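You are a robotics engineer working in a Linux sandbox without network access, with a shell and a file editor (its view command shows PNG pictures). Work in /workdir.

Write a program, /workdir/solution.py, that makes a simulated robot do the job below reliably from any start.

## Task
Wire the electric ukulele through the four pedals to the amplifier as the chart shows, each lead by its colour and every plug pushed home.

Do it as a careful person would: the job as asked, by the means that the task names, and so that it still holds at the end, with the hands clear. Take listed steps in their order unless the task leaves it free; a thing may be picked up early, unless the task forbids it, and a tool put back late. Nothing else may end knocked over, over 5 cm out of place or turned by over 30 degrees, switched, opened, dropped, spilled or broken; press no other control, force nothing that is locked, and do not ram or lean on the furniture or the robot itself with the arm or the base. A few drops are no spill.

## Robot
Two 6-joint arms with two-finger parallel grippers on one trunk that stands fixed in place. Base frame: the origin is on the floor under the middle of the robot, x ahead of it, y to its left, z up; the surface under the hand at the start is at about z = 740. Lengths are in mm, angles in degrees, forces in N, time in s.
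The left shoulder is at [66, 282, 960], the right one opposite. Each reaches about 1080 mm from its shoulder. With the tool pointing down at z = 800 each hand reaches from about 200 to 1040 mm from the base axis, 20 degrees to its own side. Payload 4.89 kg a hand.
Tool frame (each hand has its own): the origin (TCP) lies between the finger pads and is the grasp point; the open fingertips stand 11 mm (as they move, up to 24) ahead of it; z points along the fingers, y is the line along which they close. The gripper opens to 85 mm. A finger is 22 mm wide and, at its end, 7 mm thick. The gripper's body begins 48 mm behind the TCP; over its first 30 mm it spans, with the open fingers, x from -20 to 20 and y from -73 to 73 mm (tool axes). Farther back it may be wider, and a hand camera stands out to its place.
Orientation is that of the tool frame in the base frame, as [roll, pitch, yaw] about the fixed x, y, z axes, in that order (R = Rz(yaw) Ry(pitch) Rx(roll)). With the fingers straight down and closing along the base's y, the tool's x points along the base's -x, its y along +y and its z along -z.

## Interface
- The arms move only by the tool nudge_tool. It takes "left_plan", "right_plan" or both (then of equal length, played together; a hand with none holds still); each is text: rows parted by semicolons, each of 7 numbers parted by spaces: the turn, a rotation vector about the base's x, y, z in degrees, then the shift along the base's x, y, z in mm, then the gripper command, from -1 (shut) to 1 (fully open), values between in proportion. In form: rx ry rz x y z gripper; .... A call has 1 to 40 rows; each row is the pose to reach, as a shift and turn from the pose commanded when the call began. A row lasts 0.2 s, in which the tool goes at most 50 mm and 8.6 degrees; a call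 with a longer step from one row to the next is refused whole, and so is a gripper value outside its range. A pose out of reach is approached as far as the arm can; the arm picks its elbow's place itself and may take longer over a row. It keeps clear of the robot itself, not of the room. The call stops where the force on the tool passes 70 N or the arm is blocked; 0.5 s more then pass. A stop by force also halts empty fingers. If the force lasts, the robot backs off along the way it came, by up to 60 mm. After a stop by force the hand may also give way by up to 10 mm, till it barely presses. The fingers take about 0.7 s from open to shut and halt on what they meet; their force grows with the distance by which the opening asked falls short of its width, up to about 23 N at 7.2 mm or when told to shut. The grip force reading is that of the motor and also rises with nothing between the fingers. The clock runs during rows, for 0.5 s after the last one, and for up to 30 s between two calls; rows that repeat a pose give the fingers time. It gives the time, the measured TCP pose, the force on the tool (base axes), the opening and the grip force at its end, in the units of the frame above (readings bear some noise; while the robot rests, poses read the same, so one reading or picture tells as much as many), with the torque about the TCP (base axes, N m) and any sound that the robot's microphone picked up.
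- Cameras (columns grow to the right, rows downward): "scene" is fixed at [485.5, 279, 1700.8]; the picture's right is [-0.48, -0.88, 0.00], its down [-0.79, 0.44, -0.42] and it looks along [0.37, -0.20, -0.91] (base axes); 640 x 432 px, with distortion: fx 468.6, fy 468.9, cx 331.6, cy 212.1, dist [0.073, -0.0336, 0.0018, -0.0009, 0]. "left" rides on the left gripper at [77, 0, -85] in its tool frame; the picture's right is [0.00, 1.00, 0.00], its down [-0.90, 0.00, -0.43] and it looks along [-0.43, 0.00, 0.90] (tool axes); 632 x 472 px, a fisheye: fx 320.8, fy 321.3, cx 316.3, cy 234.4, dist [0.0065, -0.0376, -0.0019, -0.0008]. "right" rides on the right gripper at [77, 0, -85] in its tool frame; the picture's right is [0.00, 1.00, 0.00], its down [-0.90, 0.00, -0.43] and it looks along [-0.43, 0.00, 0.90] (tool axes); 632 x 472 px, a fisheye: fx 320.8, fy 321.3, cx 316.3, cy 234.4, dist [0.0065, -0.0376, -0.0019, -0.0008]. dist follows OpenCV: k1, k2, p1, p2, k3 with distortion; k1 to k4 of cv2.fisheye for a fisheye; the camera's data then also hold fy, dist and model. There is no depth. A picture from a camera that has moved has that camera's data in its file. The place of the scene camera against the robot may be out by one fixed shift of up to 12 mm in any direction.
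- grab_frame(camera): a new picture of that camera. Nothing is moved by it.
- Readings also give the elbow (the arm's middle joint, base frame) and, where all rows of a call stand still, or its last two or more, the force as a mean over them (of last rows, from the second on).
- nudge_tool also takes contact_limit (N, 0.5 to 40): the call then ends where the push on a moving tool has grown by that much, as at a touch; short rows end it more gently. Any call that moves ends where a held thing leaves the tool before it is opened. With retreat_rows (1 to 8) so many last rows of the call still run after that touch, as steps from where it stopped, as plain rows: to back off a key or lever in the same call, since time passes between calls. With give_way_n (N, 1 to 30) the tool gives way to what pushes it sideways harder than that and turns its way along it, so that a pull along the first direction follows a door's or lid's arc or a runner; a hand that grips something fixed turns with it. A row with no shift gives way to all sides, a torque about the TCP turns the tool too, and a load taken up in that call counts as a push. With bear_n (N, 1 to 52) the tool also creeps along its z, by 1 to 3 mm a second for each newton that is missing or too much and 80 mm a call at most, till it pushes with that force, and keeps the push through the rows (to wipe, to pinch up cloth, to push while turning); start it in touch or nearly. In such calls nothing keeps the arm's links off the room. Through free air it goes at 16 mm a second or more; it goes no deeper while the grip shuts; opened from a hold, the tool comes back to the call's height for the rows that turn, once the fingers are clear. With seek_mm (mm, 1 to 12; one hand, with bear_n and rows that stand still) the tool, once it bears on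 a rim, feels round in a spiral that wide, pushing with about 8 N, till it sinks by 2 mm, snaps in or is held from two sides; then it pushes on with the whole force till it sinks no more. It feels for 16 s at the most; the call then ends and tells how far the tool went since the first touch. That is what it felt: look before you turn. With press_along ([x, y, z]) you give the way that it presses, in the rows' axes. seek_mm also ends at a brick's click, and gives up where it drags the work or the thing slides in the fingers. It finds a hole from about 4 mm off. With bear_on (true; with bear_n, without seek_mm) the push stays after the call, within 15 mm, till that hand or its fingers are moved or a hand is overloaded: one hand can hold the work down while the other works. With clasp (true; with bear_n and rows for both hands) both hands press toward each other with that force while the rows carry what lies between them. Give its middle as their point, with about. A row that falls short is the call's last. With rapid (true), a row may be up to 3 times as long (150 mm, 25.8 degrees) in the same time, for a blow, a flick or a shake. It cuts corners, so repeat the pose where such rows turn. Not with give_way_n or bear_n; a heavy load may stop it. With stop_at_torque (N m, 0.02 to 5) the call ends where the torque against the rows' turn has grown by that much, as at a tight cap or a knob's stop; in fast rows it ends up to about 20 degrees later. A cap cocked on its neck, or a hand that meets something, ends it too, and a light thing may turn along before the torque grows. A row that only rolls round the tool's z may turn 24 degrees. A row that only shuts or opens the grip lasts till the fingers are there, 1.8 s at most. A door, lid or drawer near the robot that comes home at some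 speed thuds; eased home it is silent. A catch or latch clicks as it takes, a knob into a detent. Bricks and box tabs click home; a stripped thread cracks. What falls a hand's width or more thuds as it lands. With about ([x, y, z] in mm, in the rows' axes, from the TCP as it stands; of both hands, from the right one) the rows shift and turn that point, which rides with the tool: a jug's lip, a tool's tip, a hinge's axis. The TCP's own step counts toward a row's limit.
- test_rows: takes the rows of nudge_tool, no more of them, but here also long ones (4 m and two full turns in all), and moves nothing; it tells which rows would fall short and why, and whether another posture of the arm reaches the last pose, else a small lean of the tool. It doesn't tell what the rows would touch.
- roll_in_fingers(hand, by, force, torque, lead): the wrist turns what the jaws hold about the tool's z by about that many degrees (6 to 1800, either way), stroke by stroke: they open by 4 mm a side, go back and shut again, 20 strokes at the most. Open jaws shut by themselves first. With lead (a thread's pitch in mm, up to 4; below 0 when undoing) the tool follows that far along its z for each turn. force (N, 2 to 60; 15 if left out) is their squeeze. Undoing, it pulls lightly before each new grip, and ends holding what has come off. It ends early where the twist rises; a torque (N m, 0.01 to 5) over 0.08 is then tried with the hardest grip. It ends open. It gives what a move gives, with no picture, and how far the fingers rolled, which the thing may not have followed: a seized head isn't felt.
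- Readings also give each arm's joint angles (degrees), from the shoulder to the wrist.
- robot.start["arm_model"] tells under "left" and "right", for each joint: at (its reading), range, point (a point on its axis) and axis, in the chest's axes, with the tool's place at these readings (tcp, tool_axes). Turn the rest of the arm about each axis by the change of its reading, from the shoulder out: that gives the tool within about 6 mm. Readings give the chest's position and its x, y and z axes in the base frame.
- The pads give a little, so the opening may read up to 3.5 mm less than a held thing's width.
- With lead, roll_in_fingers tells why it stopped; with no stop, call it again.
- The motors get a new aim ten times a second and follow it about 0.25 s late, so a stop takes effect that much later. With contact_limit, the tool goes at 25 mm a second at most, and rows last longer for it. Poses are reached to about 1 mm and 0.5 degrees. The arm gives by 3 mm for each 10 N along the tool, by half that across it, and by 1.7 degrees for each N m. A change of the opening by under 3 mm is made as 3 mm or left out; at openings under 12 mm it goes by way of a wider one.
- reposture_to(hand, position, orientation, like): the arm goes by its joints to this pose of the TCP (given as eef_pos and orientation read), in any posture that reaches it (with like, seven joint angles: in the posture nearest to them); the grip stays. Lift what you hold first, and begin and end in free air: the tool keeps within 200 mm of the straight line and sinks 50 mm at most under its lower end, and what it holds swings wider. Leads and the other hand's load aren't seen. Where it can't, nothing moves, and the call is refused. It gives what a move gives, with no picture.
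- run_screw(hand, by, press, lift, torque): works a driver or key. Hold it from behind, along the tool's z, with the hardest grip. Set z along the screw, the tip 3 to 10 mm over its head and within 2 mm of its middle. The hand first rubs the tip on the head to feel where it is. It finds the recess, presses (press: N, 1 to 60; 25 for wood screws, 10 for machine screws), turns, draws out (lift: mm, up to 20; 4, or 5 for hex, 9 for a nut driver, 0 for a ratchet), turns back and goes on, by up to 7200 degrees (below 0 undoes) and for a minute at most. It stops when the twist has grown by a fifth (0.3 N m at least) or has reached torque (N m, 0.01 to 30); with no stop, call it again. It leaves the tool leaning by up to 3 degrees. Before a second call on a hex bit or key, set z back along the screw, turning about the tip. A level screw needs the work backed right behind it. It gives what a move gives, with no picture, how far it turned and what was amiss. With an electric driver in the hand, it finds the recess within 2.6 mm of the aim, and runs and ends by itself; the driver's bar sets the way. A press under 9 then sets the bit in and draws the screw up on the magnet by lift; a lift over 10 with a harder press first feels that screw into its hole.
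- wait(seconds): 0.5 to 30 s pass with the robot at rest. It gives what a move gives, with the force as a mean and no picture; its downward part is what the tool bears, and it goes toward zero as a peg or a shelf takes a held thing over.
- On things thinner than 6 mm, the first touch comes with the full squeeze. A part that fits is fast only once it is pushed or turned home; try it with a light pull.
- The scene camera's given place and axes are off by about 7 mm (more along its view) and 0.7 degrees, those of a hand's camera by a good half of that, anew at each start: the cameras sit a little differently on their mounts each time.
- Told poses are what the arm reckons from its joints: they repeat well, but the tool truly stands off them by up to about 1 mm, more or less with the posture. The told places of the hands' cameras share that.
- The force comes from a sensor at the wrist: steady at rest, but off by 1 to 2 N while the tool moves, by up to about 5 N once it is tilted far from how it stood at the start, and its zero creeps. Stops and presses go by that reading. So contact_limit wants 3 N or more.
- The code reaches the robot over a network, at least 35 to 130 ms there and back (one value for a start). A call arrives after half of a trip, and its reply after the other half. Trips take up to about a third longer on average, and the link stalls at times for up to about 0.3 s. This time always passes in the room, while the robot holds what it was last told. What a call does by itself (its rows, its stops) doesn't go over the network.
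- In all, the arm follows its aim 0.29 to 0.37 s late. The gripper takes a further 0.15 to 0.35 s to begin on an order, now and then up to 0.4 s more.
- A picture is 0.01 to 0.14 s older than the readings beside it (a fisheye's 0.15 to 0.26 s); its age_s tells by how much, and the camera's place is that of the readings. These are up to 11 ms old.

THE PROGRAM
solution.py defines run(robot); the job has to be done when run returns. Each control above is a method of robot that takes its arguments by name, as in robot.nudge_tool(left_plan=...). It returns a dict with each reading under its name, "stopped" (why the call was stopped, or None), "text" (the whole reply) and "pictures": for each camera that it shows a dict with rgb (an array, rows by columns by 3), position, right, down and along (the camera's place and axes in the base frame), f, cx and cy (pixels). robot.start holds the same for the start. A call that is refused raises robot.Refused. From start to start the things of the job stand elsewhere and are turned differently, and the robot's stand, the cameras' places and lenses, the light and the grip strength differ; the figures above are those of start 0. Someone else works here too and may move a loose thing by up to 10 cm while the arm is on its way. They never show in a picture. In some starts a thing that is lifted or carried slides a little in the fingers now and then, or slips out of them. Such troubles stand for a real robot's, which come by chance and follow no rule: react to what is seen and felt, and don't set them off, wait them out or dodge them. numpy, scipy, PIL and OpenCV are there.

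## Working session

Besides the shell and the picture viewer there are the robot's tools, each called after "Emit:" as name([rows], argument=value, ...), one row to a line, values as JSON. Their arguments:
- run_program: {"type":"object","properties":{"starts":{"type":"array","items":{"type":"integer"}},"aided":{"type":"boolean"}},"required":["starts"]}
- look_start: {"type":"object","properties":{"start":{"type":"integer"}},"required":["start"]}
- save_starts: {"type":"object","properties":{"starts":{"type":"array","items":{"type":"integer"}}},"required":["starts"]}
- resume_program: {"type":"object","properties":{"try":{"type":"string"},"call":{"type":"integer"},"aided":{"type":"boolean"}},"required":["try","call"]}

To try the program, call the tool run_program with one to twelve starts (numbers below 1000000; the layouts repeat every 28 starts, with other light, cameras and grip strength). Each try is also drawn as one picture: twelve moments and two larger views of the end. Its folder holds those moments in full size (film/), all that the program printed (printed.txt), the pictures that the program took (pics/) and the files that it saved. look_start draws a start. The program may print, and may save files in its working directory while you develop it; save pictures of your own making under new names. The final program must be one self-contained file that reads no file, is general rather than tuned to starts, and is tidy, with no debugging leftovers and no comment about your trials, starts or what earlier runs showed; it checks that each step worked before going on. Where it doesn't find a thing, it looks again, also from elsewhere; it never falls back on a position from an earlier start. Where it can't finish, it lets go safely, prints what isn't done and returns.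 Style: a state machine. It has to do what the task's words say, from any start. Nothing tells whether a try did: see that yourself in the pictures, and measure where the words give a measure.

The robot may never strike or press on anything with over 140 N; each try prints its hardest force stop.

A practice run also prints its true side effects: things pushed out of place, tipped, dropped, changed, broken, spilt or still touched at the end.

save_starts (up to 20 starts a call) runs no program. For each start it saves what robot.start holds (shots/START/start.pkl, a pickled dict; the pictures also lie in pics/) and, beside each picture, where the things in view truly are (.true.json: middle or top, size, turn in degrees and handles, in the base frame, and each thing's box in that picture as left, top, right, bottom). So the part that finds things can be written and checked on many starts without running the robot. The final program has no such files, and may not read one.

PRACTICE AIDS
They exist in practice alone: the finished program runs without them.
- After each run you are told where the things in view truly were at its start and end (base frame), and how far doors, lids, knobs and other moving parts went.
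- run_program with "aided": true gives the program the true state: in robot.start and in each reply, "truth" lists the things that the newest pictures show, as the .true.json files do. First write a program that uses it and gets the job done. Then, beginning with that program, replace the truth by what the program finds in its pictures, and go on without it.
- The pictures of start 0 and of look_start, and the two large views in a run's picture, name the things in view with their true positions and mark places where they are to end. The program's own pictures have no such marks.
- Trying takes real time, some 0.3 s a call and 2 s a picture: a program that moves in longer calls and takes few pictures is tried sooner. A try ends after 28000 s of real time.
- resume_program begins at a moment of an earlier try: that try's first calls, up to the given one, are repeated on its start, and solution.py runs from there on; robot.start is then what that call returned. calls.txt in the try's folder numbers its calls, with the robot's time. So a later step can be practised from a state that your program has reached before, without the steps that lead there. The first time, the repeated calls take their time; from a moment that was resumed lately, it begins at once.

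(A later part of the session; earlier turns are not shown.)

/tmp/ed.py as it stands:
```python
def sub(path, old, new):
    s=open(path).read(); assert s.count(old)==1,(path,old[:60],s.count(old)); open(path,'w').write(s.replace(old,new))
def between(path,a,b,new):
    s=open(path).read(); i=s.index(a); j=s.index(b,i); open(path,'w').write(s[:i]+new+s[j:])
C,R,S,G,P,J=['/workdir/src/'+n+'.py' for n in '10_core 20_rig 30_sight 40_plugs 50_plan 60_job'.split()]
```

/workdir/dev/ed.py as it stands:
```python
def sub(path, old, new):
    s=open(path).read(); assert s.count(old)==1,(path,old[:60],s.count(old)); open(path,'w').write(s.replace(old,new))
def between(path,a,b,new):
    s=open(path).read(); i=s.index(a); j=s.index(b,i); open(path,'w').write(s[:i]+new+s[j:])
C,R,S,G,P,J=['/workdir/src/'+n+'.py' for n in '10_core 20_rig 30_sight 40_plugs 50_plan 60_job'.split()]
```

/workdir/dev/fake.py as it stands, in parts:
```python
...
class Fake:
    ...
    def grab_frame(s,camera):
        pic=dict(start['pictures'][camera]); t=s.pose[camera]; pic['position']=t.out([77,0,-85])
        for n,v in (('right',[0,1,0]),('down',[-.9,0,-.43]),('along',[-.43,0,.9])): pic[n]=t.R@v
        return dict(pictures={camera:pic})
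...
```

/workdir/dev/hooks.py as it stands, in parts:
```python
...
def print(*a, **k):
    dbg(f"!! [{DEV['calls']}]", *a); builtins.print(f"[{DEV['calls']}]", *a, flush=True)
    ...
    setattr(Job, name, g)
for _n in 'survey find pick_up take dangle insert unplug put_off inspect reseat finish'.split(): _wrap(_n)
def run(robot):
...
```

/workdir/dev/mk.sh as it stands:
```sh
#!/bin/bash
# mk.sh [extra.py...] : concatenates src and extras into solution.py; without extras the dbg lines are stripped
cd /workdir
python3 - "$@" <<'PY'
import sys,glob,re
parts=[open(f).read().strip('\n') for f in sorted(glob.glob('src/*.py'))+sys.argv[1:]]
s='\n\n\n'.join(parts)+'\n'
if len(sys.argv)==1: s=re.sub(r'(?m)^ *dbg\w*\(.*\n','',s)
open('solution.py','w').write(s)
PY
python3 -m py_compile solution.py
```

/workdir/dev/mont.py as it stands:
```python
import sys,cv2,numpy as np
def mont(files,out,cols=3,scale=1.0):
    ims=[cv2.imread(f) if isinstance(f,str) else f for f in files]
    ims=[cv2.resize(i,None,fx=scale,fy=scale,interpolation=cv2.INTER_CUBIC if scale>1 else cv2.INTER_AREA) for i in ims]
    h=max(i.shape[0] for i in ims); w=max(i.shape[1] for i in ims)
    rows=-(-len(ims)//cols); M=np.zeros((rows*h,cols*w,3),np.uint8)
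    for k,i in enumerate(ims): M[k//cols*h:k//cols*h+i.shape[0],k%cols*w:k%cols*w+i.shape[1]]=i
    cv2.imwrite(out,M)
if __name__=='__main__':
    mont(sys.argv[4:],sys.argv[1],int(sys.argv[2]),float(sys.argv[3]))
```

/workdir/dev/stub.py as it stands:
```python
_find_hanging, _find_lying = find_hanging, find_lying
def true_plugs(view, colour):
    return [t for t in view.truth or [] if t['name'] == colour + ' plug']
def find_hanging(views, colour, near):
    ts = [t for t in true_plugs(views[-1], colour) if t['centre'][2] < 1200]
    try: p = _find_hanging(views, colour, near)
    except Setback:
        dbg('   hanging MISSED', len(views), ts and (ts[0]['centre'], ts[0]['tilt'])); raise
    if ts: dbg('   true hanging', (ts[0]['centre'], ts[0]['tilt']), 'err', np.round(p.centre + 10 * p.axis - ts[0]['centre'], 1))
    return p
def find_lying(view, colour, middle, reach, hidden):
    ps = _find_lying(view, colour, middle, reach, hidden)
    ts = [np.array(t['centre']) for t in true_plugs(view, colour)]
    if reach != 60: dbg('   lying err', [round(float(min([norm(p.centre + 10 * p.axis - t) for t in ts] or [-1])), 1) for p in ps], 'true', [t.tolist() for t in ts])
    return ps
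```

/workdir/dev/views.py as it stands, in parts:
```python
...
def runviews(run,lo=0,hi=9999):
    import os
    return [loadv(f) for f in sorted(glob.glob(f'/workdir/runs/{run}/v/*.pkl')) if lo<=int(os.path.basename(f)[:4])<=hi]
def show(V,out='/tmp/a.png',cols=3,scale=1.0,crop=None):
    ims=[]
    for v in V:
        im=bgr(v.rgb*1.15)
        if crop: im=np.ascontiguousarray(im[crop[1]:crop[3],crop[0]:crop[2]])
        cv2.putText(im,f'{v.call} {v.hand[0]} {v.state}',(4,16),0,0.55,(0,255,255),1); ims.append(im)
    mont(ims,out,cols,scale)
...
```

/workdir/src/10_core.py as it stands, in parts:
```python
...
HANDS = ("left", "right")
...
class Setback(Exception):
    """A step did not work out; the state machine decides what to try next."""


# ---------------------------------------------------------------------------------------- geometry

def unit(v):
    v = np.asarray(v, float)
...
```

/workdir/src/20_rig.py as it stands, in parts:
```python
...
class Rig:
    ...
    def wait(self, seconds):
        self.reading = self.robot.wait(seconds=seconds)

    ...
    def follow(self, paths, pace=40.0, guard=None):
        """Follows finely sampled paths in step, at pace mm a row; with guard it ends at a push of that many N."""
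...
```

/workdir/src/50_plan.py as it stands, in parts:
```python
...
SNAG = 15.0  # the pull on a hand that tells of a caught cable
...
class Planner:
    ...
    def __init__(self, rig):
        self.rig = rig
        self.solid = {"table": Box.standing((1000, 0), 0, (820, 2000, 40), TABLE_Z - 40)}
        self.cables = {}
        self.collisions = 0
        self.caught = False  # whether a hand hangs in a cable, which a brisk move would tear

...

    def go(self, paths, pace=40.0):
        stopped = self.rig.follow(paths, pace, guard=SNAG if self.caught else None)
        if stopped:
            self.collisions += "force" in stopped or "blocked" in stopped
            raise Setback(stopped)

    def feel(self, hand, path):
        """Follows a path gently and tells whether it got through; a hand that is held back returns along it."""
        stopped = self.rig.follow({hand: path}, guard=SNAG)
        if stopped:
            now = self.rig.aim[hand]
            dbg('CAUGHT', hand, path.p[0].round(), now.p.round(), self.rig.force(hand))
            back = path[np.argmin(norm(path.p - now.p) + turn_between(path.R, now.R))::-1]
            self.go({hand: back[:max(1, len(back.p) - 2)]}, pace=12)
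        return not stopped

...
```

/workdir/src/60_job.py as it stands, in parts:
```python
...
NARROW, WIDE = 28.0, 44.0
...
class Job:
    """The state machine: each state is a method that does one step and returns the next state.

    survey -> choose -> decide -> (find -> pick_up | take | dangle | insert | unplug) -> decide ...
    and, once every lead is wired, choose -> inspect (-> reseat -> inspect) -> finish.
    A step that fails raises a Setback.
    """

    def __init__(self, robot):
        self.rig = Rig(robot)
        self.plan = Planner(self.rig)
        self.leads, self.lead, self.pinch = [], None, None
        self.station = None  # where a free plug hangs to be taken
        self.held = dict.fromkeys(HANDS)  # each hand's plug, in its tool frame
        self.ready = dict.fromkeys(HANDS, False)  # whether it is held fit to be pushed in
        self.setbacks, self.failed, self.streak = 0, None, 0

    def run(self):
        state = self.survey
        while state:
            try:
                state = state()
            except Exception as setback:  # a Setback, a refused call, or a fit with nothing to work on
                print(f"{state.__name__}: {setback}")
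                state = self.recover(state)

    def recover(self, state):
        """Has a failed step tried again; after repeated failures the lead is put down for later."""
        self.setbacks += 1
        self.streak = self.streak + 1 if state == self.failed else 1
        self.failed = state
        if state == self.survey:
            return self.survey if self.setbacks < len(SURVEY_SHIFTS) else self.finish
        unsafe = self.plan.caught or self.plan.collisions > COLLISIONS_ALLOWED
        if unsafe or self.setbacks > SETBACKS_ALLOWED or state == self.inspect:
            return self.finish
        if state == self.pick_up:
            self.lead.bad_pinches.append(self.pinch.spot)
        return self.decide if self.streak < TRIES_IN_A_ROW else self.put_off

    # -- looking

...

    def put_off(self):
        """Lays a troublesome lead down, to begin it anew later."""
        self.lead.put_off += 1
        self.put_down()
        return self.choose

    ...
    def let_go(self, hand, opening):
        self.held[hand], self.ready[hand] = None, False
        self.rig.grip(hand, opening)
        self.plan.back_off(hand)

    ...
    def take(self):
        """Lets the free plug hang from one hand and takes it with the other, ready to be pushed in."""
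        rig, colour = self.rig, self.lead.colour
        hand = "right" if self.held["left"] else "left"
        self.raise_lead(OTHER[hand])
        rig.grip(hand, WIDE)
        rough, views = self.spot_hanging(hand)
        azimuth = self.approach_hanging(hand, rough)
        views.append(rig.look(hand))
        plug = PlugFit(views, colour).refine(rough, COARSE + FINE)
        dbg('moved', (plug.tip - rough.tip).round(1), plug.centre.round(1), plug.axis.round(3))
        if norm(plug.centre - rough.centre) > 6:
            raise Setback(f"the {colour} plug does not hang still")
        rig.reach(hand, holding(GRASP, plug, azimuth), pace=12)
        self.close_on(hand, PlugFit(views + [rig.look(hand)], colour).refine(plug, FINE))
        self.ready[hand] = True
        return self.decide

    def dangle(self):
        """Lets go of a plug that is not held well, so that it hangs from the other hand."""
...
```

```bash
cd /workdir; for s in 0 1; do echo == $s; grep -v "labels\|lying err\|^hold\|^marks\|^pinch\|^azimuth" runs/039_start$s/log.txt | cut -c1-130; done
```

```text
== 0
[0] t=0 real=0 survey 
calibration 74 0.21 [-2.3  1.4  2.4  0.   0.2  0.2 -1.6 -0.8 -2.  -0.   0.1 -0.2]
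[39] t=64 real=50 find red
[45] t=84 real=64 pick_up red
closed left 3.1 [40.6 -0.3 12.1] [ 0.986 -0.001 -0.168]
[55] t=136 real=108 take red
openings [3.1, 85.2]
   true hanging ([849.0, -2.0, 968.0], 2) err [ 0.3 -0.8 -0.5]
moved [ 0.1  0.4 -0.1] [849.5  -2.9 977.4] [-0.015  0.029 -0.999]
closed right 14.4 [ 3.9  0.6 16.3] [0.646 0.005 0.763]
[79] t=177 real=151 dangle red
openings [3.1, 14.4]
[83] t=190 real=165 take red
openings [43.9, 14.4]
   true hanging ([829.0, 4.0, 958.0], 17) err [-0.1 -0.1 -0.8]
moved [-0.1  0.2 -0.1] [828.6   1.2 966.7] [ 0.032  0.286 -0.958]
closed left 13.9 [ 4.1  0.2 15.7] [0.637 0.    0.771]
[100] t=217 real=190 insert red
PUSHED red right -150 0 depth 31.3 snap [-1.   1.9  2.6] [[0.0, -0.3, -18.5]]
[110] t=252 real=224 insert red
relocated [714.5 441.9 776.5]
PUSHED red left 150 0 depth 29.0 snap [-1.4  0.4  4.1] [[-1.1, 1.0, -28.5]]
[121] t=280 real=246 find white
[128] t=296 real=260 pick_up white
closed left 3.1 [42.   0.8 18.1] [0.994 0.007 0.109]
[140] t=354 real=312 take white
openings [3.1, 85.2]
   true hanging ([843.0, 6.0, 966.0], 2) err [ 0.3 -0.2 -0.7]
moved [-0.1 -0.4  0.5] [843.5   5.1 975.8] [-0.026  0.021 -0.999]
closed right 14.4 [ 4.5 -0.5 16.4] [0.64  0.004 0.768]
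[166] t=399 real=371 dangle white
openings [3.1, 14.4]
[170] t=412 real=389 take white
openings [43.9, 13.9]
   [181] thud None
   true hanging ([860.0, -29.0, 961.0], 22) err [-23.9  60.1  65.7]
moved [-2.4  4.8  0.1] [ 840.6   34.9 1035. ] [-0.398 -0.047 -0.916]
closed left 0.0 [ 4.2 -0.1 16.6] [ 0.666 -0.019  0.746]
!! [189] take: the left hand has missed the white plug
[189] t=448 real=435 take white
openings [28.1, 14.4]
   true hanging ([834.0, -2.0, 959.0], 15) err [-0.2 -0.3 -1.5]
moved [-0.1  0.3  0.3] [ 8.315e+02 -4.000e-01  9.675e+02] [ 0.212 -0.156 -0.965]
closed left 14.4 [ 4.   0.1 16.2] [ 0.648 -0.003  0.762]
[201] t=469 real=455 insert white
PUSHED white left 150 0 depth 31.1 snap [ 0.  -1.2  2.4] [[0.0, 0.1, -18.4]]
[211] t=502 real=485 insert white
relocated [ 757.  -216.5  840. ]
PUSHED white right -150 0 depth 30.8 snap [-0.8  0.   2. ] [[-0.4, -0.3, -18.1]]
[222] t=526 real=506 find blue
[225] t=532 real=512 pick_up blue
closed left 3.1 [41.8 -0.1 18.5] [ 0.999 -0.002  0.049]
[236] t=587 real=565 take blue
openings [3.1, 28.1]
   true hanging ([866.0, 4.0, 973.0], 13) err [ 1.1 -0.1 -1.1]
moved [ 0.1 -0.3  0.1] [865.1   4.2 981.8] [ 0.209 -0.059 -0.976]
closed right 14.4 [ 4.5 -0.3 16.3] [0.638 0.002 0.77 ]
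[258] t=624 real=605 dangle blue
openings [3.1, 14.4]
[262] t=637 real=619 take blue
openings [44.4, 14.4]
   true hanging ([834.0, 16.0, 956.0], 7) err [ 0.1  1.4 -2.2]
moved [-0.1  0.5  0.5] [834.4  16.4 964.2] [-0.034  0.137 -0.99 ]
closed left 14.4 [ 4.3 -0.5 16.5] [0.641 0.007 0.767]
[279] t=665 real=645 insert blue
PUSHED blue left 150 0 depth 31.3 snap [ 0.4 -0.2  1.8] [[0.1, 0.2, -18.7]]
[290] t=696 real=676 insert blue
PUSHED blue right -190 0 depth 12.0 None [-3.3  2.4  0.6] [[0.3, 0.0, -11.3]]
closed right 14.4 [ 4.7 -0.2 16.5] [ 0.644 -0.003  0.765]
   [301] snap None
PRESSED 12.0 32.9 True [-2.5  1.5 10.2]
[305] t=738 real=714 find yellow
[308] t=744 real=718 pick_up yellow
closed left 3.1 [41.9 -0.  18.4] [0.999 0.002 0.046]
[318] t=799 real=768 take yellow
openings [3.1, 28.3]
   true hanging ([829.0, 2.0, 975.0], 10) err [-0.3 -0.1 -0.9]
moved [ 0.  -0.  -0.1] [8.290e+02 1.000e-01 9.838e+02] [-0.022  0.163 -0.986]
closed right 14.4 [ 4.   0.3 16.7] [0.645 0.008 0.764]
[347] t=848 real=824 dangle yellow
openings [3.1, 14.4]
[351] t=862 real=839 take yellow
openings [43.9, 14.4]
   true hanging ([840.0, 5.0, 960.0], 10) err [ 0.1 -0.8 -1.2]
moved [-0.1 -0.1  0.3] [838.7   3.  968.9] [ 0.132  0.117 -0.984]
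closed left 13.9 [ 4.3  0.2 16.7] [ 0.646 -0.     0.764]
[368] t=889 real=867 insert yellow
PUSHED yellow left 190 0 depth 32.1 snap [ 0.9 -1.3  0.7] [[0.5, -0.2, -19.7]]
[378] t=923 real=899 insert yellow
PUSHED yellow right -160 0 depth 31.0 snap [-2.4  1.4  1.4] [[-2.3, -1.0, -21.3]]
[387] t=949 real=923 find green
[394] t=965 real=937 pick_up green
closed left 3.1 [42.3  7.3 19. ] [0.998 0.002 0.058]
[405] t=1018 real=982 take green
openings [3.1, 85.2]
   true hanging ([847.0, -10.0, 969.0], 2) err [ 0.1 -0.7 -0.3]
moved [ 0.   0.  -0.1] [847.4 -10.9 978.5] [-0.023  0.03  -0.999]
closed right 14.4 [ 3.8  0.1 17.1] [0.646 0.004 0.764]
[425] t=1052 real=1020 dangle green
openings [3.1, 14.4]
[429] t=1065 real=1033 take green
openings [44.4, 14.4]
   true hanging ([832.0, 3.0, 957.0], 8) err [ 0.1 -0.5 -1.5]
moved [-0.1 -0.3 -0.2] [8.318e+02 9.000e-01 9.652e+02] [ 0.031  0.139 -0.99 ]
closed left 14.4 [ 3.6 -0.1 16.3] [ 0.642 -0.001  0.766]
[446] t=1092 real=1061 insert green
PUSHED green left 190 0 depth 30.5 snap [ 1.2 -0.7  1.1] [[-0.2, 0.0, -18.6]]
[456] t=1123 real=1090 insert green
PUSHED green right -190 0 depth 30.8 snap [-3.3  1.5  2.3] [[-1.9, 0.2, -19.8]]
[465] t=1150 real=1115 inspect green
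stand_out red -1.5 0.76 False
stand_out red -1.5 1.0 False
stand_out yellow -1.0 0.98 False
stand_out yellow -1.0 0.89 False
stand_out green -0.5 0.94 False
stand_out green -0.5 0.86 False
stand_out blue -0.5 0.96 False
stand_out blue -0.5 0.95 False
stand_out white -0.5 0.99 False
stand_out white -1.0 1.06 False
[484] t=1177 real=1133 finish green
!! [485] All leads are wired.
!! [485] END time 1181.5 real 1135
== 1
[0] t=0 real=0 survey 
calibration 74 0.2 [-1.9 -1.3 -6.6  0.2 -0.   0.3  2.8 -2.4 -6.3  0.2  0.4  0.1]
[39] t=65 real=50 find red
[45] t=85 real=64 pick_up red
closed left 2.3 [40.8  0.2 11.8] [ 0.985  0.    -0.173]
[55] t=137 real=102 take red
openings [2.3, 85.2]
   true hanging ([841.0, -11.0, 967.0], 2) err [ 1.6  1.2 -2.1]
moved [-0.4  0.8  0.5] [842.2  -8.7 975.4] [ 0.033 -0.016 -0.999]
closed right 14.4 [ 3.8 -0.1 15.6] [0.642 0.005 0.766]
[75] t=170 real=138 dangle red
openings [2.3, 14.4]
[79] t=183 real=151 take red
openings [43.6, 14.4]
   true hanging ([831.0, 7.0, 959.0], 17) err [-0.3 -0.8 -1.7]
moved [-0.6  0.8  0.4] [830.8   3.7 967.1] [-0.03   0.293 -0.956]
closed left 14.4 [ 3.6  0.6 16. ] [0.656 0.006 0.755]
[102] t=221 real=189 insert red
   [108]  stopped in row 6 (right hand): the force on the tool changed by as much as was asked; the commanded pose now lies on the
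PUSHED red right -150 0 depth 7.6 None [0.6 3.2 8.3] [[1.9, 51.5, -41.6]]
closed right 0.0 [ 3.9  0.2 16.4] [ 0.643 -0.001  0.766]
!! [116] insert: the right hand has missed the red plug
[116] t=263 real=253 take red
openings [14.4, 27.9]
   true hanging ([817.0, -4.0, 966.0], 16) err [-0.8 -1.1 -1.4]
moved [-0.1  0.   0.4] [819.   -5.3 974.5] [-0.283  0.004 -0.959]
closed right 14.4 [ 4.2 -0.5 16.5] [ 0.644 -0.008  0.765]
[134] t=325 real=316 insert red
PUSHED red right -150 0 depth 29.2 snap [0.4 0.8 5.2] [[-2.6, -1.1, -29.5]]
[144] t=361 real=349 insert red
relocated [705.2 435.7 776.5]
PUSHED red left 150 0 depth 29.2 snap [-1.5 -2.3  1.6] [[-1.1, 0.9, -19.4]]
[155] t=389 real=381 find white
[162] t=405 real=392 pick_up white
closed left 2.9 [42.2  0.4 18.7] [0.999 0.002 0.043]
[173] t=460 real=434 take white
openings [2.9, 84.8]
   true hanging ([831.0, -1.0, 967.0], 2) err [-0.3 -1.4 -2.1]
moved [-0.   0.2  0.4] [830.4  -2.2 975.3] [ 0.029 -0.013 -0.999]
closed right 14.4 [ 3.9  0.8 16.3] [0.638 0.003 0.77 ]
[201] t=509 real=488 dangle white
openings [2.9, 14.4]
[205] t=523 real=503 take white
openings [43.9, 14.4]
   true hanging ([832.0, 5.0, 958.0], 12) err [-0.3 -0.7 -1.5]
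moved [-0.3 -0.2  0.3] [830.7   2.6 966.7] [ 0.087  0.193 -0.977]
closed left 14.4 [ 4.2 -0.5 16.9] [ 0.645 -0.012  0.764]
[220] t=548 real=527 insert white
PUSHED white left 150 0 depth 30.6 snap [-1.7 -2.1  2. ] [[-0.3, 0.0, -18.8]]
[231] t=582 real=559 insert white
relocated [ 749.2 -197.8  840. ]
PUSHED white right -150 0 depth 31.3 snap [0.7 1.3 4.8] [[-0.4, -0.7, -18.4]]
[243] t=608 real=581 find blue
[246] t=614 real=586 pick_up blue
closed left 2.3 [41.7  0.  18.6] [0.999 0.001 0.049]
[256] t=668 real=630 take blue
openings [2.3, 27.9]
   true hanging ([831.0, -1.0, 969.0], 2) err [-0.3 -1.1 -1.2]
moved [-0.1  0.3 -0.1] [830.3  -1.7 977.7] [ 0.032 -0.009 -0.999]
closed right 14.4 [ 4.2  0.3 16. ] [0.641 0.002 0.768]
[283] t=713 real=679 dangle blue
openings [2.3, 14.4]
[287] t=727 real=692 take blue
openings [44.5, 14.4]
   true hanging ([831.0, 4.0, 962.0], 10) err [-1.1 -1.  -0.1]
moved [-0.1  0.   0. ] [829.7   4.7 971.8] [ 0.019 -0.162 -0.987]
closed left 14.4 [ 3.9  0.6 15.7] [0.649 0.004 0.761]
[300] t=748 real=710 insert blue
PUSHED blue left 150 0 depth 29.3 snap [-1.6 -1.7  1.5] [[-0.8, 1.0, -29.4]]
[310] t=780 real=750 insert blue
PUSHED blue right -190 0 depth 30.5 snap [0.  2.  4.2] [[-0.7, 0.7, -28.8]]
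[320] t=807 real=771 find yellow
[323] t=812 real=776 pick_up yellow
closed left 2.3 [41.3  0.2 18.8] [0.998 0.003 0.064]
[333] t=870 real=822 take yellow
openings [2.3, 27.9]
   true hanging ([831.0, -1.0, 974.0], 2) err [ 0.3 -1.2 -1.9]
moved [0.  0.1 0.3] [830.9  -2.1 982.3] [ 0.039 -0.003 -0.999]
closed right 14.4 [ 4.1 -0.1 16.2] [0.641 0.003 0.768]
[359] t=914 real=871 dangle yellow
openings [2.3, 14.4]
[363] t=928 real=885 take yellow
openings [43.6, 14.4]
   true hanging ([830.0, 4.0, 966.0], 10) err [-1.3 -1.3 -1.3]
moved [0.1 0.4 0.2] [829.    4.7 974.8] [-0.026 -0.171 -0.985]
closed left 14.4 [ 3.5 -0.1 15.9] [0.641 0.005 0.767]
[378] t=952 real=909 insert yellow
PUSHED yellow left 190 0 depth 29.2 snap [-2.3 -0.9  2.2] [[-0.9, 0.1, -19.2]]
[388] t=983 real=938 insert yellow
PUSHED yellow right -160 0 depth 30.1 snap [1.  1.2 4.6] [[-0.4, -0.3, -18.7]]
[397] t=1009 real=963 find green
[404] t=1025 real=975 pick_up green
closed right 2.9 [41.6 -1.4 18.7] [ 0.999 -0.003  0.042]
[414] t=1077 real=1018 take green
openings [85.2, 2.9]
   true hanging ([834.0, 3.0, 967.0], 2) err [-0.6 -0.9 -1.1]
moved [-0.   0.1  0.4] [833.6   2.4 976.2] [-0.026 -0.033 -0.999]
closed left 14.0 [ 3.9 -0.1 15.8] [0.647 0.003 0.762]
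[443] t=1126 real=1071 dangle green
openings [14.0, 2.9]
[447] t=1139 real=1086 take green
openings [14.0, 43.9]
   true hanging ([828.0, -1.0, 958.0], 7) err [-0.5 -1.9 -1.5]
moved [ 0.1  0.6 -0.1] [828.2  -1.4 966.4] [-0.054 -0.112 -0.992]
closed right 14.0 [ 3.5  0.3 15.8] [ 0.644 -0.005  0.765]
[472] t=1179 real=1123 insert green
PUSHED green left 190 0 depth 29.4 snap [-2.1 -0.5  2.7] [[-0.7, 0.3, -19.2]]
[483] t=1212 real=1164 insert green
PUSHED green right -190 0 depth 30.8 snap [2.3 0.7 3.8] [[-1.6, 0.7, -18.8]]
[492] t=1238 real=1188 inspect green
stand_out red -1.0 0.81 False
stand_out red -1.0 1.01 False
stand_out yellow -1.0 1.02 False
stand_out yellow -1.0 0.81 False
stand_out green -4.0 0.86 False
stand_out green -0.5 0.95 False
stand_out blue 1.0 0.9 False
stand_out blue -1.5 0.97 False
stand_out white -1.5 1.03 False
stand_out white -1.0 1.09 False
[511] t=1264 real=1206 finish green
!! [512] All leads are wired.
!! [512] END time 1269.5 real 1208
```

```bash
cd /workdir; sed -n '/^\[102\]/,/^\[116\]/p' runs/039_start1/log.txt | cut -c1-250; cat > dev/t.py <<'E'
from views import *
V=runviews('039_start1',96,122); W=runviews('039_start0',170,189)
print([v.call for v in V],[v.call for v in W])
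for v in V: print(v.call,v.hand,v.tool.p.round(1),v.opening,[(t['centre'],t.get('tilt')) for t in v.truth if t['name']=='red plug'])
for v in W: print(v.call,v.hand,v.tool.p.round(1),v.opening,[(t['centre'],t.get('tilt')) for t in v.truth if t['name']=='white plug'])
show(V[1:7]+W[:1]+W[-5:],cols=4,scale=0.75)
E
dev/py t.py; sed -n 100,118p runs/039_start1/calls.txt
```

```text
[102] t=221 real=189 insert red
hold [-1.1 -0.5  0.5] [-0.  -1.3 -0.5] 0.54 0.53
marks [(array([ 0.8, -1.2,  0. ]), np.float64(0.97))]
   [108]  stopped in row 6 (right hand): the force on the tool changed by as much as was asked; the commanded pose now lies on the row's line, as far along as the tool got
PUSHED red right -150 0 depth 7.6 None [0.6 3.2 8.3] [[1.9, 51.5, -41.6]]
closed right 0.0 [ 3.9  0.2 16.4] [ 0.643 -0.001  0.766]
!! [116] insert: the right hand has missed the red plug
[116] t=263 real=253 take red
[97, 99, 101, 105, 107] [172, 174, 176, 178, 180, 182, 184, 186]
97 left [ 779.8   39.8 1093.6] 43.6 [([831.0, 7.0, 959.0], 17), ([880.0, 12.0, 1341.0], 123)]
99 left [7.8850e+02 1.0000e+00 1.0305e+03] 43.6 [([831.0, 7.0, 959.0], 17), ([880.0, 12.0, 1341.0], 123)]
101 left [823.7   1.5 982.3] 43.6 [([831.0, 8.0, 959.0], 17), ([880.0, 12.0, 1341.0], 123)]
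105 right [704.5 335.9 986.8] 14.4 [([755.0, 499.0, 952.0], 3), ([711.0, 340.0, 964.0], 1)]
107 right [706.  336.4 886.4] 14.4 [([750.0, 491.0, 898.0], 6), ([715.0, 343.0, 865.0], 5)]
172 left [ 827.7   63.3 1094.3] 43.9 [([880.0, 11.0, 1340.0], 124), ([857.0, 85.0, 1044.0], 42)]
174 left [ 827.6   63.2 1094.3] 43.9 [([880.0, 11.0, 1340.0], 124), ([857.0, 85.0, 1044.0], 41)]
176 left [ 827.6   63.2 1094.3] 43.9 [([880.0, 11.0, 1341.0], 124), ([857.0, 85.0, 1044.0], 41)]
178 left [ 827.6   63.2 1094.3] 43.9 [([880.0, 11.0, 1341.0], 124), ([857.0, 85.0, 1044.0], 41)]
180 left [ 827.6   63.2 1094.3] 43.9 [([880.0, 11.0, 1341.0], 124), ([857.0, 85.0, 1044.0], 42)]
182 left [ 779.6   40.2 1094.5] 43.9 [([880.0, 11.0, 1340.0], 124), ([860.0, -29.0, 961.0], 22)]
184 left [ 836.4   78.2 1096.9] 44.4 [([880.0, 11.0, 1340.0], 124), ([840.0, -4.0, 959.0], 16)]
186 left [ 843.4   42.3 1050. ] 43.9 [([880.0, 12.0, 1340.0], 124), ([835.0, -20.0, 960.0], 17)]
100 218.5 s nudge_tool
101 218.5 s grab_frame
102 220.8 s nudge_tool
103 225.7 s nudge_tool
104 230.6 s nudge_tool
105 230.7 s grab_frame
106 232.8 s nudge_tool
107 232.8 s grab_frame
108 234.8 s nudge_tool
109 242.6 s nudge_tool
110 243.9 s nudge_tool
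111 246.3 s nudge_tool
112 250.0 s nudge_tool
113 251.3 s nudge_tool
114 253.4 s nudge_tool
115 255.3 s nudge_tool
116 263.4 s nudge_tool
117 268.8 s nudge_tool
118 284.2 s nudge_tool
```

View /tmp/a.png

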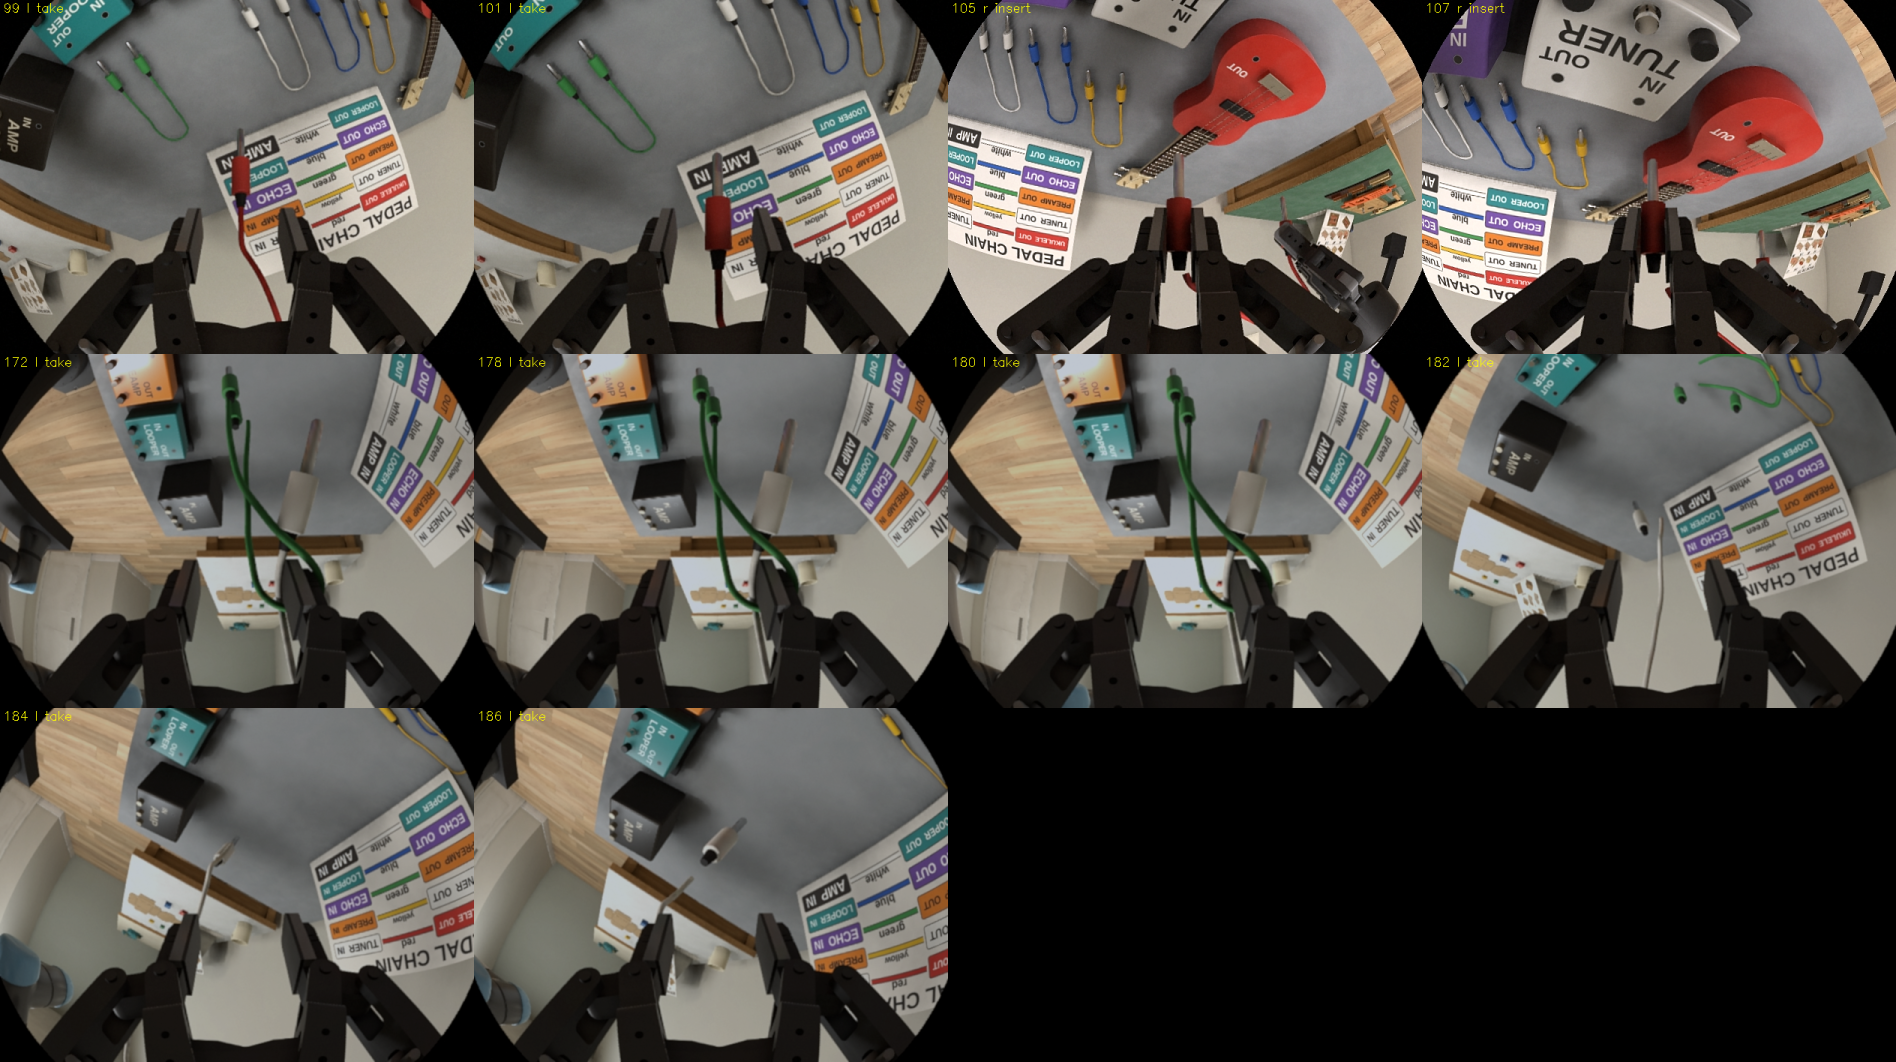

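```bash
cd /workdir; cat > dev/x.py <<'E'
def run(robot):
    s=robot.start
    print({k:s[k] for k in s if k.endswith('force') or k.endswith('pos')})
    r=robot.wait(seconds=1); print(r['text'][:900])
    ims=[robot.grab_frame(camera=c)['pictures'][c]['rgb'] for c in('scene','left','right')]
    cv2.imwrite('three.png',np.hstack([cv2.resize(np.asarray(i),(640,472)) for i in ims])[:,:,::-1])
E
dev/mk.sh dev/hooks.py dev/x.py
```

```text
(no output)
```

Emit:
resume_program(try="039_start1", call=106, aided=true)

```text
start 1: the program ran to its end; ended at 235 s after 4 calls; force stops 0; side effects: red patch a is still touched; red patch b is still touched; red patch is still touched; picture: runs/040_start1/film.png
truly, at the start (base frame, mm): red lead middle [972.0, 21.0, 743.0]; red plug middle [854.0, 29.0, 747.0], turned -82.0 degrees; red plug middle [862.0, -20.0, 747.0], turned -82.0 degrees; yellow lead middle [982.0, 336.0, 743.0]; yellow plug middle [865.0, 327.0, 747.0], turned -73.0 degrees; yellow plug middle [879.0, 279.0, 747.0], turned -73.0 degrees; green lead middle [919.0, -108.0, 743.0]; green plug middle [806.0, -75.0, 747.0], turned -94.0 degrees; green plug middle [803.0, -125.0, 747.0], turned -94.0 degrees; blue lead middle [933.0, 235.0, 743.0]; blue plug middle [816.0, 229.0, 747.0], turned -75.0 degrees; blue plug middle [829.0, 181.0, 747.0], turned -75.0 degrees; white lead middle [930.0, 125.0, 743.0]; white plug middle [812.0, 135.0, 747.0], turned -83.0 degrees; white plug middle [819.0, 86.0, 747.0], turned -83.0 degrees; electric ukulele middle [924.0, 469.0, 763.0], turned 175.0 degrees
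truly, at the end (base frame, mm): red lead middle [722.0, 459.0, 985.0]; red plug middle [750.0, 491.0, 899.0], turned 4.0 degrees; red plug middle [715.0, 343.0, 865.0], turned -100.0 degrees; yellow lead middle [982.0, 336.0, 743.0]; yellow plug middle [865.0, 327.0, 747.0], turned -73.0 degrees; yellow plug middle [879.0, 279.0, 747.0], turned -73.0 degrees; green lead middle [919.0, -108.0, 743.0]; green plug middle [806.0, -75.0, 747.0], turned -94.0 degrees; green plug middle [803.0, -125.0, 747.0], turned -94.0 degrees; blue lead middle [933.0, 235.0, 743.0]; blue plug middle [816.0, 229.0, 747.0], turned -75.0 degrees; blue plug middle [829.0, 181.0, 747.0], turned -75.0 degrees; white lead middle [930.0, 125.0, 743.0]; white plug middle [812.0, 135.0, 747.0], turned -83.0 degrees; white plug middle [819.0, 86.0, 747.0], turned -83.0 degrees; electric ukulele middle [924.0, 469.0, 763.0], turned 175.0 degrees
[0] {'left_eef_pos': [743.6, 493.1, 922.2], 'left_contact_force': [-2.5, -40.4, -35.5], 'left_mean force': [-2.2, -39.9, -35.26], 'left_grasp_force': 44.8, 'right_eef_pos': [706.0, 336.4, 886.6], 'right_contact_force': [1.3, 38.3, 37.7], 'right_mean force': [1.27, 38.08, 37.32], 'right_grasp_force': 45.1}
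[0] time: 234.3
left_eef_pos: [743.7, 493.1, 922.6]
left_orientation: [174.0, 36.8, 137.9]
left_contact_force: [-2.4, -39.3, -35.6]
left_mean force: [-2.63, -39.66, -35.37]
left_moment: [4.7, -1.27, 1.31]
left_opening: 14.4
left_grasp_force: 45.2
left_joint angles: [-28.5, 25.2, 0.0, 107.2, 152.8, 58.2, -62.7]
left_elbow: [222.0, 499.9, 1345.0]
right_eef_pos: [706.0, 336.4, 886.7]
right_orientation: [178.0, 42.2, -150.7]
right_contact_force: [1.4, 38.3, 37.6]
right_mean force: [1.25, 38.29, 37.58]
right_moment: [0.47, -0.08, 0.35]
right_opening: 14.4
right_grasp_force: 44.7
right_joint angles: [43.6, 65.7, 0.0, 44.5, 151.9, 97.6, 10.7]
right_elbow: [336.1, -148.0, 1134.9]
chest position: [0.2, -0.1, 959.9]
chest axes: [[1.0, 0.0, 0.0], [0.0, 1.0, 0.0], [0.0, 0.0, 1.0]]
```

View /workdir/runs/040_start1/three.png

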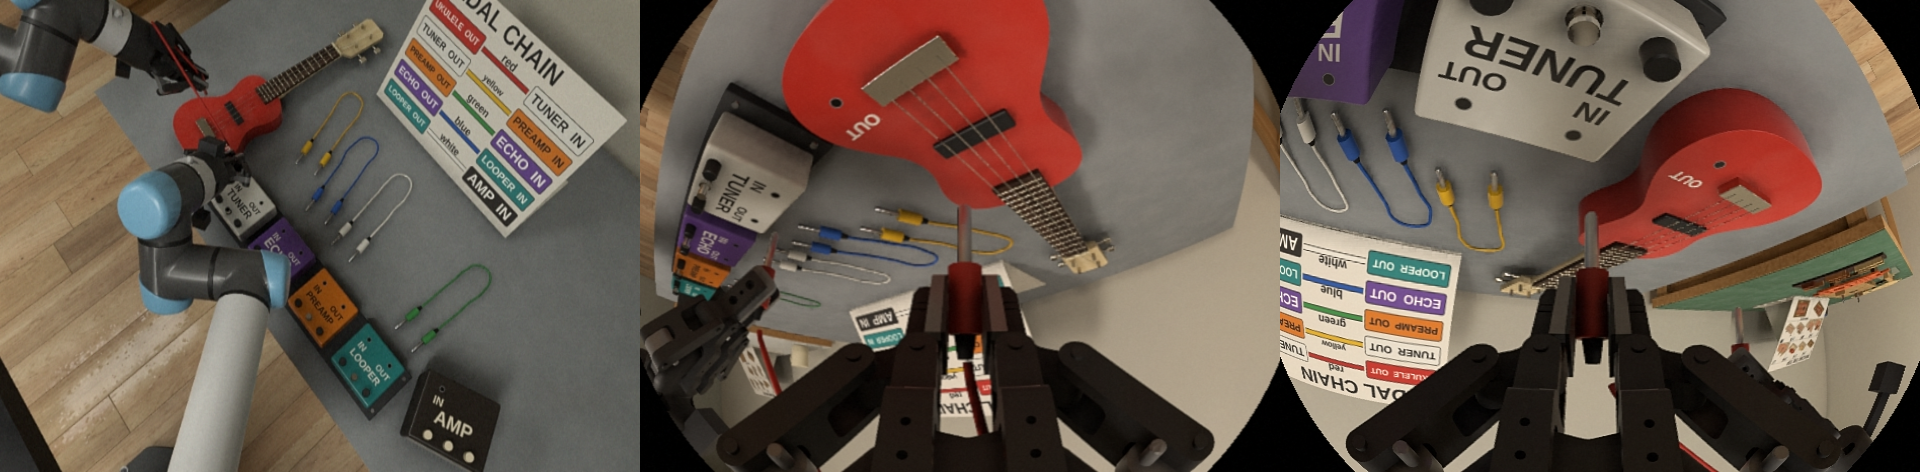

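```bash
cd /workdir; cat > dev/e.py <<'E'
from ed import *
sub(C,'''    """A step did not work out; the state machine decides what to try next."""
''','''    """A step did not work out; the state machine decides what to try next."""


class Snag(Setback):
    """A gentle move was held back, as by a cable that has caught on something."""
''')
between(P,'''    def go(self, paths''','''    def feel(self''','''    def go(self, paths, pace=40.0):
        """Follows paths; gently with a lead in the fingers or round a hand, for a brisk pull would tear it."""
        gentle = self.caught or any(self.rig.asked[hand] == 0 for hand in paths)
        stopped = self.rig.follow(paths, pace, SNAG if gentle else None)
        if stopped and "as much as was asked" in stopped:
            raise Snag("a hand is held back")
        if stopped:
            self.collisions += "force" in stopped or "blocked" in stopped
            raise Setback(stopped)

''')
sub(P,'''# whether a hand hangs in a cable, which a brisk move would tear''','''# whether a hand hangs in a cable''')
sub(J,'''state = self.recover(state)''','''state = self.recover(state, setback)''')
sub(J,'''    def recover(self, state):''','''    def recover(self, state, setback):''')
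sub(J,'''        if state == self.pick_up:
            self.lead.bad_pinches.append(self.pinch.spot)
''','''        if state == self.pick_up:
            self.lead.bad_pinches.append(self.pinch.spot)
        if isinstance(setback, Snag) and any(self.held.values()):
            return self.slacken
''')
sub(J,'''    def put_off(self):''','''    def slacken(self):
        """Lets go of one plug of a snagged lead; the hand that took its plug last keeps it."""
        self.let_go(min((hand for hand in HANDS if self.held[hand]), key=lambda hand: hand == self.taker), WIDE)
        return self.decide

    def put_off(self):''')
sub(J,'''        self.leads, self.lead, self.pinch = [], None, None
''','''        self.leads, self.lead, self.pinch, self.taker = [], None, None, None
''')
sub(J,'''        self.ready[hand] = True
        return self.decide

    def dangle''','''        self.ready[hand], self.taker = True, hand
        return self.decide

    def dangle''')
sub(J,'''    A step that fails raises a Setback.''','''    A step that fails raises a Setback, which leads back to decide, directly or by slacken or put_off.''')
E
dev/py e.py; sed -i "s/insert unplug put_off/insert unplug slacken put_off/" dev/hooks.py; cat > dev/x.py <<'E'
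RESUME='/workdir/runs/039_start1/s/0102_insert.pkl'
def PATCH(job): job.taker='left'
def AT(job,name):
    if job.lead.colour!='red': return False
E
dev/mk.sh dev/hooks.py dev/stub.py dev/x.py
```

```text
(no output)
```

Emit:
resume_program(try="039_start1", call=102, aided=true)

```text
start 1: the program ran to its end; ended at 440 s after 60 calls; force stops 0; side effects: none; picture: runs/041_start1/film.png
truly, at the start (base frame, mm): red lead middle [972.0, 21.0, 743.0]; red plug middle [854.0, 29.0, 747.0], turned -82.0 degrees; red plug middle [862.0, -20.0, 747.0], turned -82.0 degrees; yellow lead middle [982.0, 336.0, 743.0]; yellow plug middle [865.0, 327.0, 747.0], turned -73.0 degrees; yellow plug middle [879.0, 279.0, 747.0], turned -73.0 degrees; green lead middle [919.0, -108.0, 743.0]; green plug middle [806.0, -75.0, 747.0], turned -94.0 degrees; green plug middle [803.0, -125.0, 747.0], turned -94.0 degrees; blue lead middle [933.0, 235.0, 743.0]; blue plug middle [816.0, 229.0, 747.0], turned -75.0 degrees; blue plug middle [829.0, 181.0, 747.0], turned -75.0 degrees; white lead middle [930.0, 125.0, 743.0]; white plug middle [812.0, 135.0, 747.0], turned -83.0 degrees; white plug middle [819.0, 86.0, 747.0], turned -83.0 degrees; electric ukulele middle [924.0, 469.0, 763.0], turned 175.0 degrees
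truly, at the end (base frame, mm): red lead middle [650.0, 396.0, 868.0]; red plug middle [681.0, 419.0, 783.0], turned 13.0 degrees; red plug middle [713.0, 333.0, 797.0], turned -12.0 degrees; yellow lead middle [982.0, 336.0, 743.0]; yellow plug middle [865.0, 327.0, 747.0], turned -73.0 degrees; yellow plug middle [879.0, 279.0, 747.0], turned -73.0 degrees; green lead middle [919.0, -108.0, 743.0]; green plug middle [806.0, -75.0, 747.0], turned -94.0 degrees; green plug middle [803.0, -125.0, 747.0], turned -94.0 degrees; blue lead middle [933.0, 235.0, 743.0]; blue plug middle [816.0, 229.0, 747.0], turned -75.0 degrees; blue plug middle [829.0, 181.0, 747.0], turned -75.0 degrees; white lead middle [930.0, 125.0, 743.0]; white plug middle [812.0, 135.0, 747.0], turned -83.0 degrees; white plug middle [819.0, 86.0, 747.0], turned -83.0 degrees; practice amplifier middle [735.0, -241.0, 795.0], turned -65.0 degrees
[103] insert: a hand is held back
[162] END time 440.2 real 366
```

```bash
cd /workdir; cut -c1-160 runs/041_start1/log.txt
```

```text
[102] t=0 real=137 insert red
   [103]  stopped in row 19 (left hand): the force on the tool changed by as much as was asked; the commanded pose now lies on the row's line, as far along as t
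!! [103] insert: a hand is held back
[103] t=234 real=153 slacken red
[105] t=240 real=160 take red
   true hanging ([815.0, -6.0, 966.0], 20) err [-0.3 -1.7 -0.9]
azimuth -100 180
moved [0.3 0.2 0.4] [818.3  -6.8 974.9] [-0.327 -0.068 -0.942]
closed right 14.0 [ 3.6 -0.7 16.3] [ 0.638 -0.003  0.77 ]
[126] t=295 real=214 insert red
hold [-1.3 -0.5  0.6] [ 0.7 -0.4 -1.1] 0.62 0.61
marks [(array([ 0.9, -0.8, -0. ]), np.float64(0.96))]
PUSHED red right -150 0 depth 29.6 snap [ 0.3 -0.3  4.8] [[-3.4, -0.6, -30.1]]
[136] t=360 real=278 insert red
relocated [705.1 435.8 776.5]
hold [-0.2 -0.8  0.4] [-1.2 -0.9  1.2] 0.58 0.57
marks [(array([ 0.6, -0.4, -0. ]), np.float64(0.98))]
PUSHED red left 150 0 depth 12.1 None [-1.5 -2.9  1.1] [[-2.6, 1.8, -13.0]]
closed left 14.0 [ 3.8  0.  15.9] [ 0.645 -0.001  0.764]
   [149] snap stopped in row 21 (left hand): the force on the tool changed by as much as was asked; the commanded pose now lies on the row's line, as far along 
PRESSED 12.1 28.8 True [-1.4 -2.3  2.5]
   [151]  stopped in row 3 (left hand): the force on the tool changed by as much as was asked; the commanded pose now lies on the row's line, as far along as th
CAUGHT left [695. 442. 812.] [659. 463. 859.] [ 2.5 -4.7 -4.1]
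   [153]  stopped in row 2 (left hand): the force on the tool changed by as much as was asked; the commanded pose now lies on the row's line, as far along as th
CAUGHT left [679. 448. 830.] [648. 450. 854.] [ 3.  -4.5 -3.7]
   [155]  stopped in row 4 (left hand): the force on the tool changed by as much as was asked; the commanded pose now lies on the row's line, as far along as th
CAUGHT left [674. 451. 841.] [743. 453. 887.] [-2.8 -6.5 -9.5]
   [157]  stopped in row 3 (left hand): the force on the tool changed by as much as was asked; the commanded pose now lies on the row's line, as far along as th
CAUGHT left [687. 461. 847.] [675. 515. 856.] [ 0.7 -5.6 -4.1]
   [159]  stopped in row 4 (left hand): the force on the tool changed by as much as was asked; the commanded pose now lies on the row's line, as far along as th
CAUGHT left [683. 469. 852.] [674. 384. 883.] [  3.4  -2.1 -10. ]
[162] t=440 real=366 find white
!! [162] END time 440.2 real 366
```

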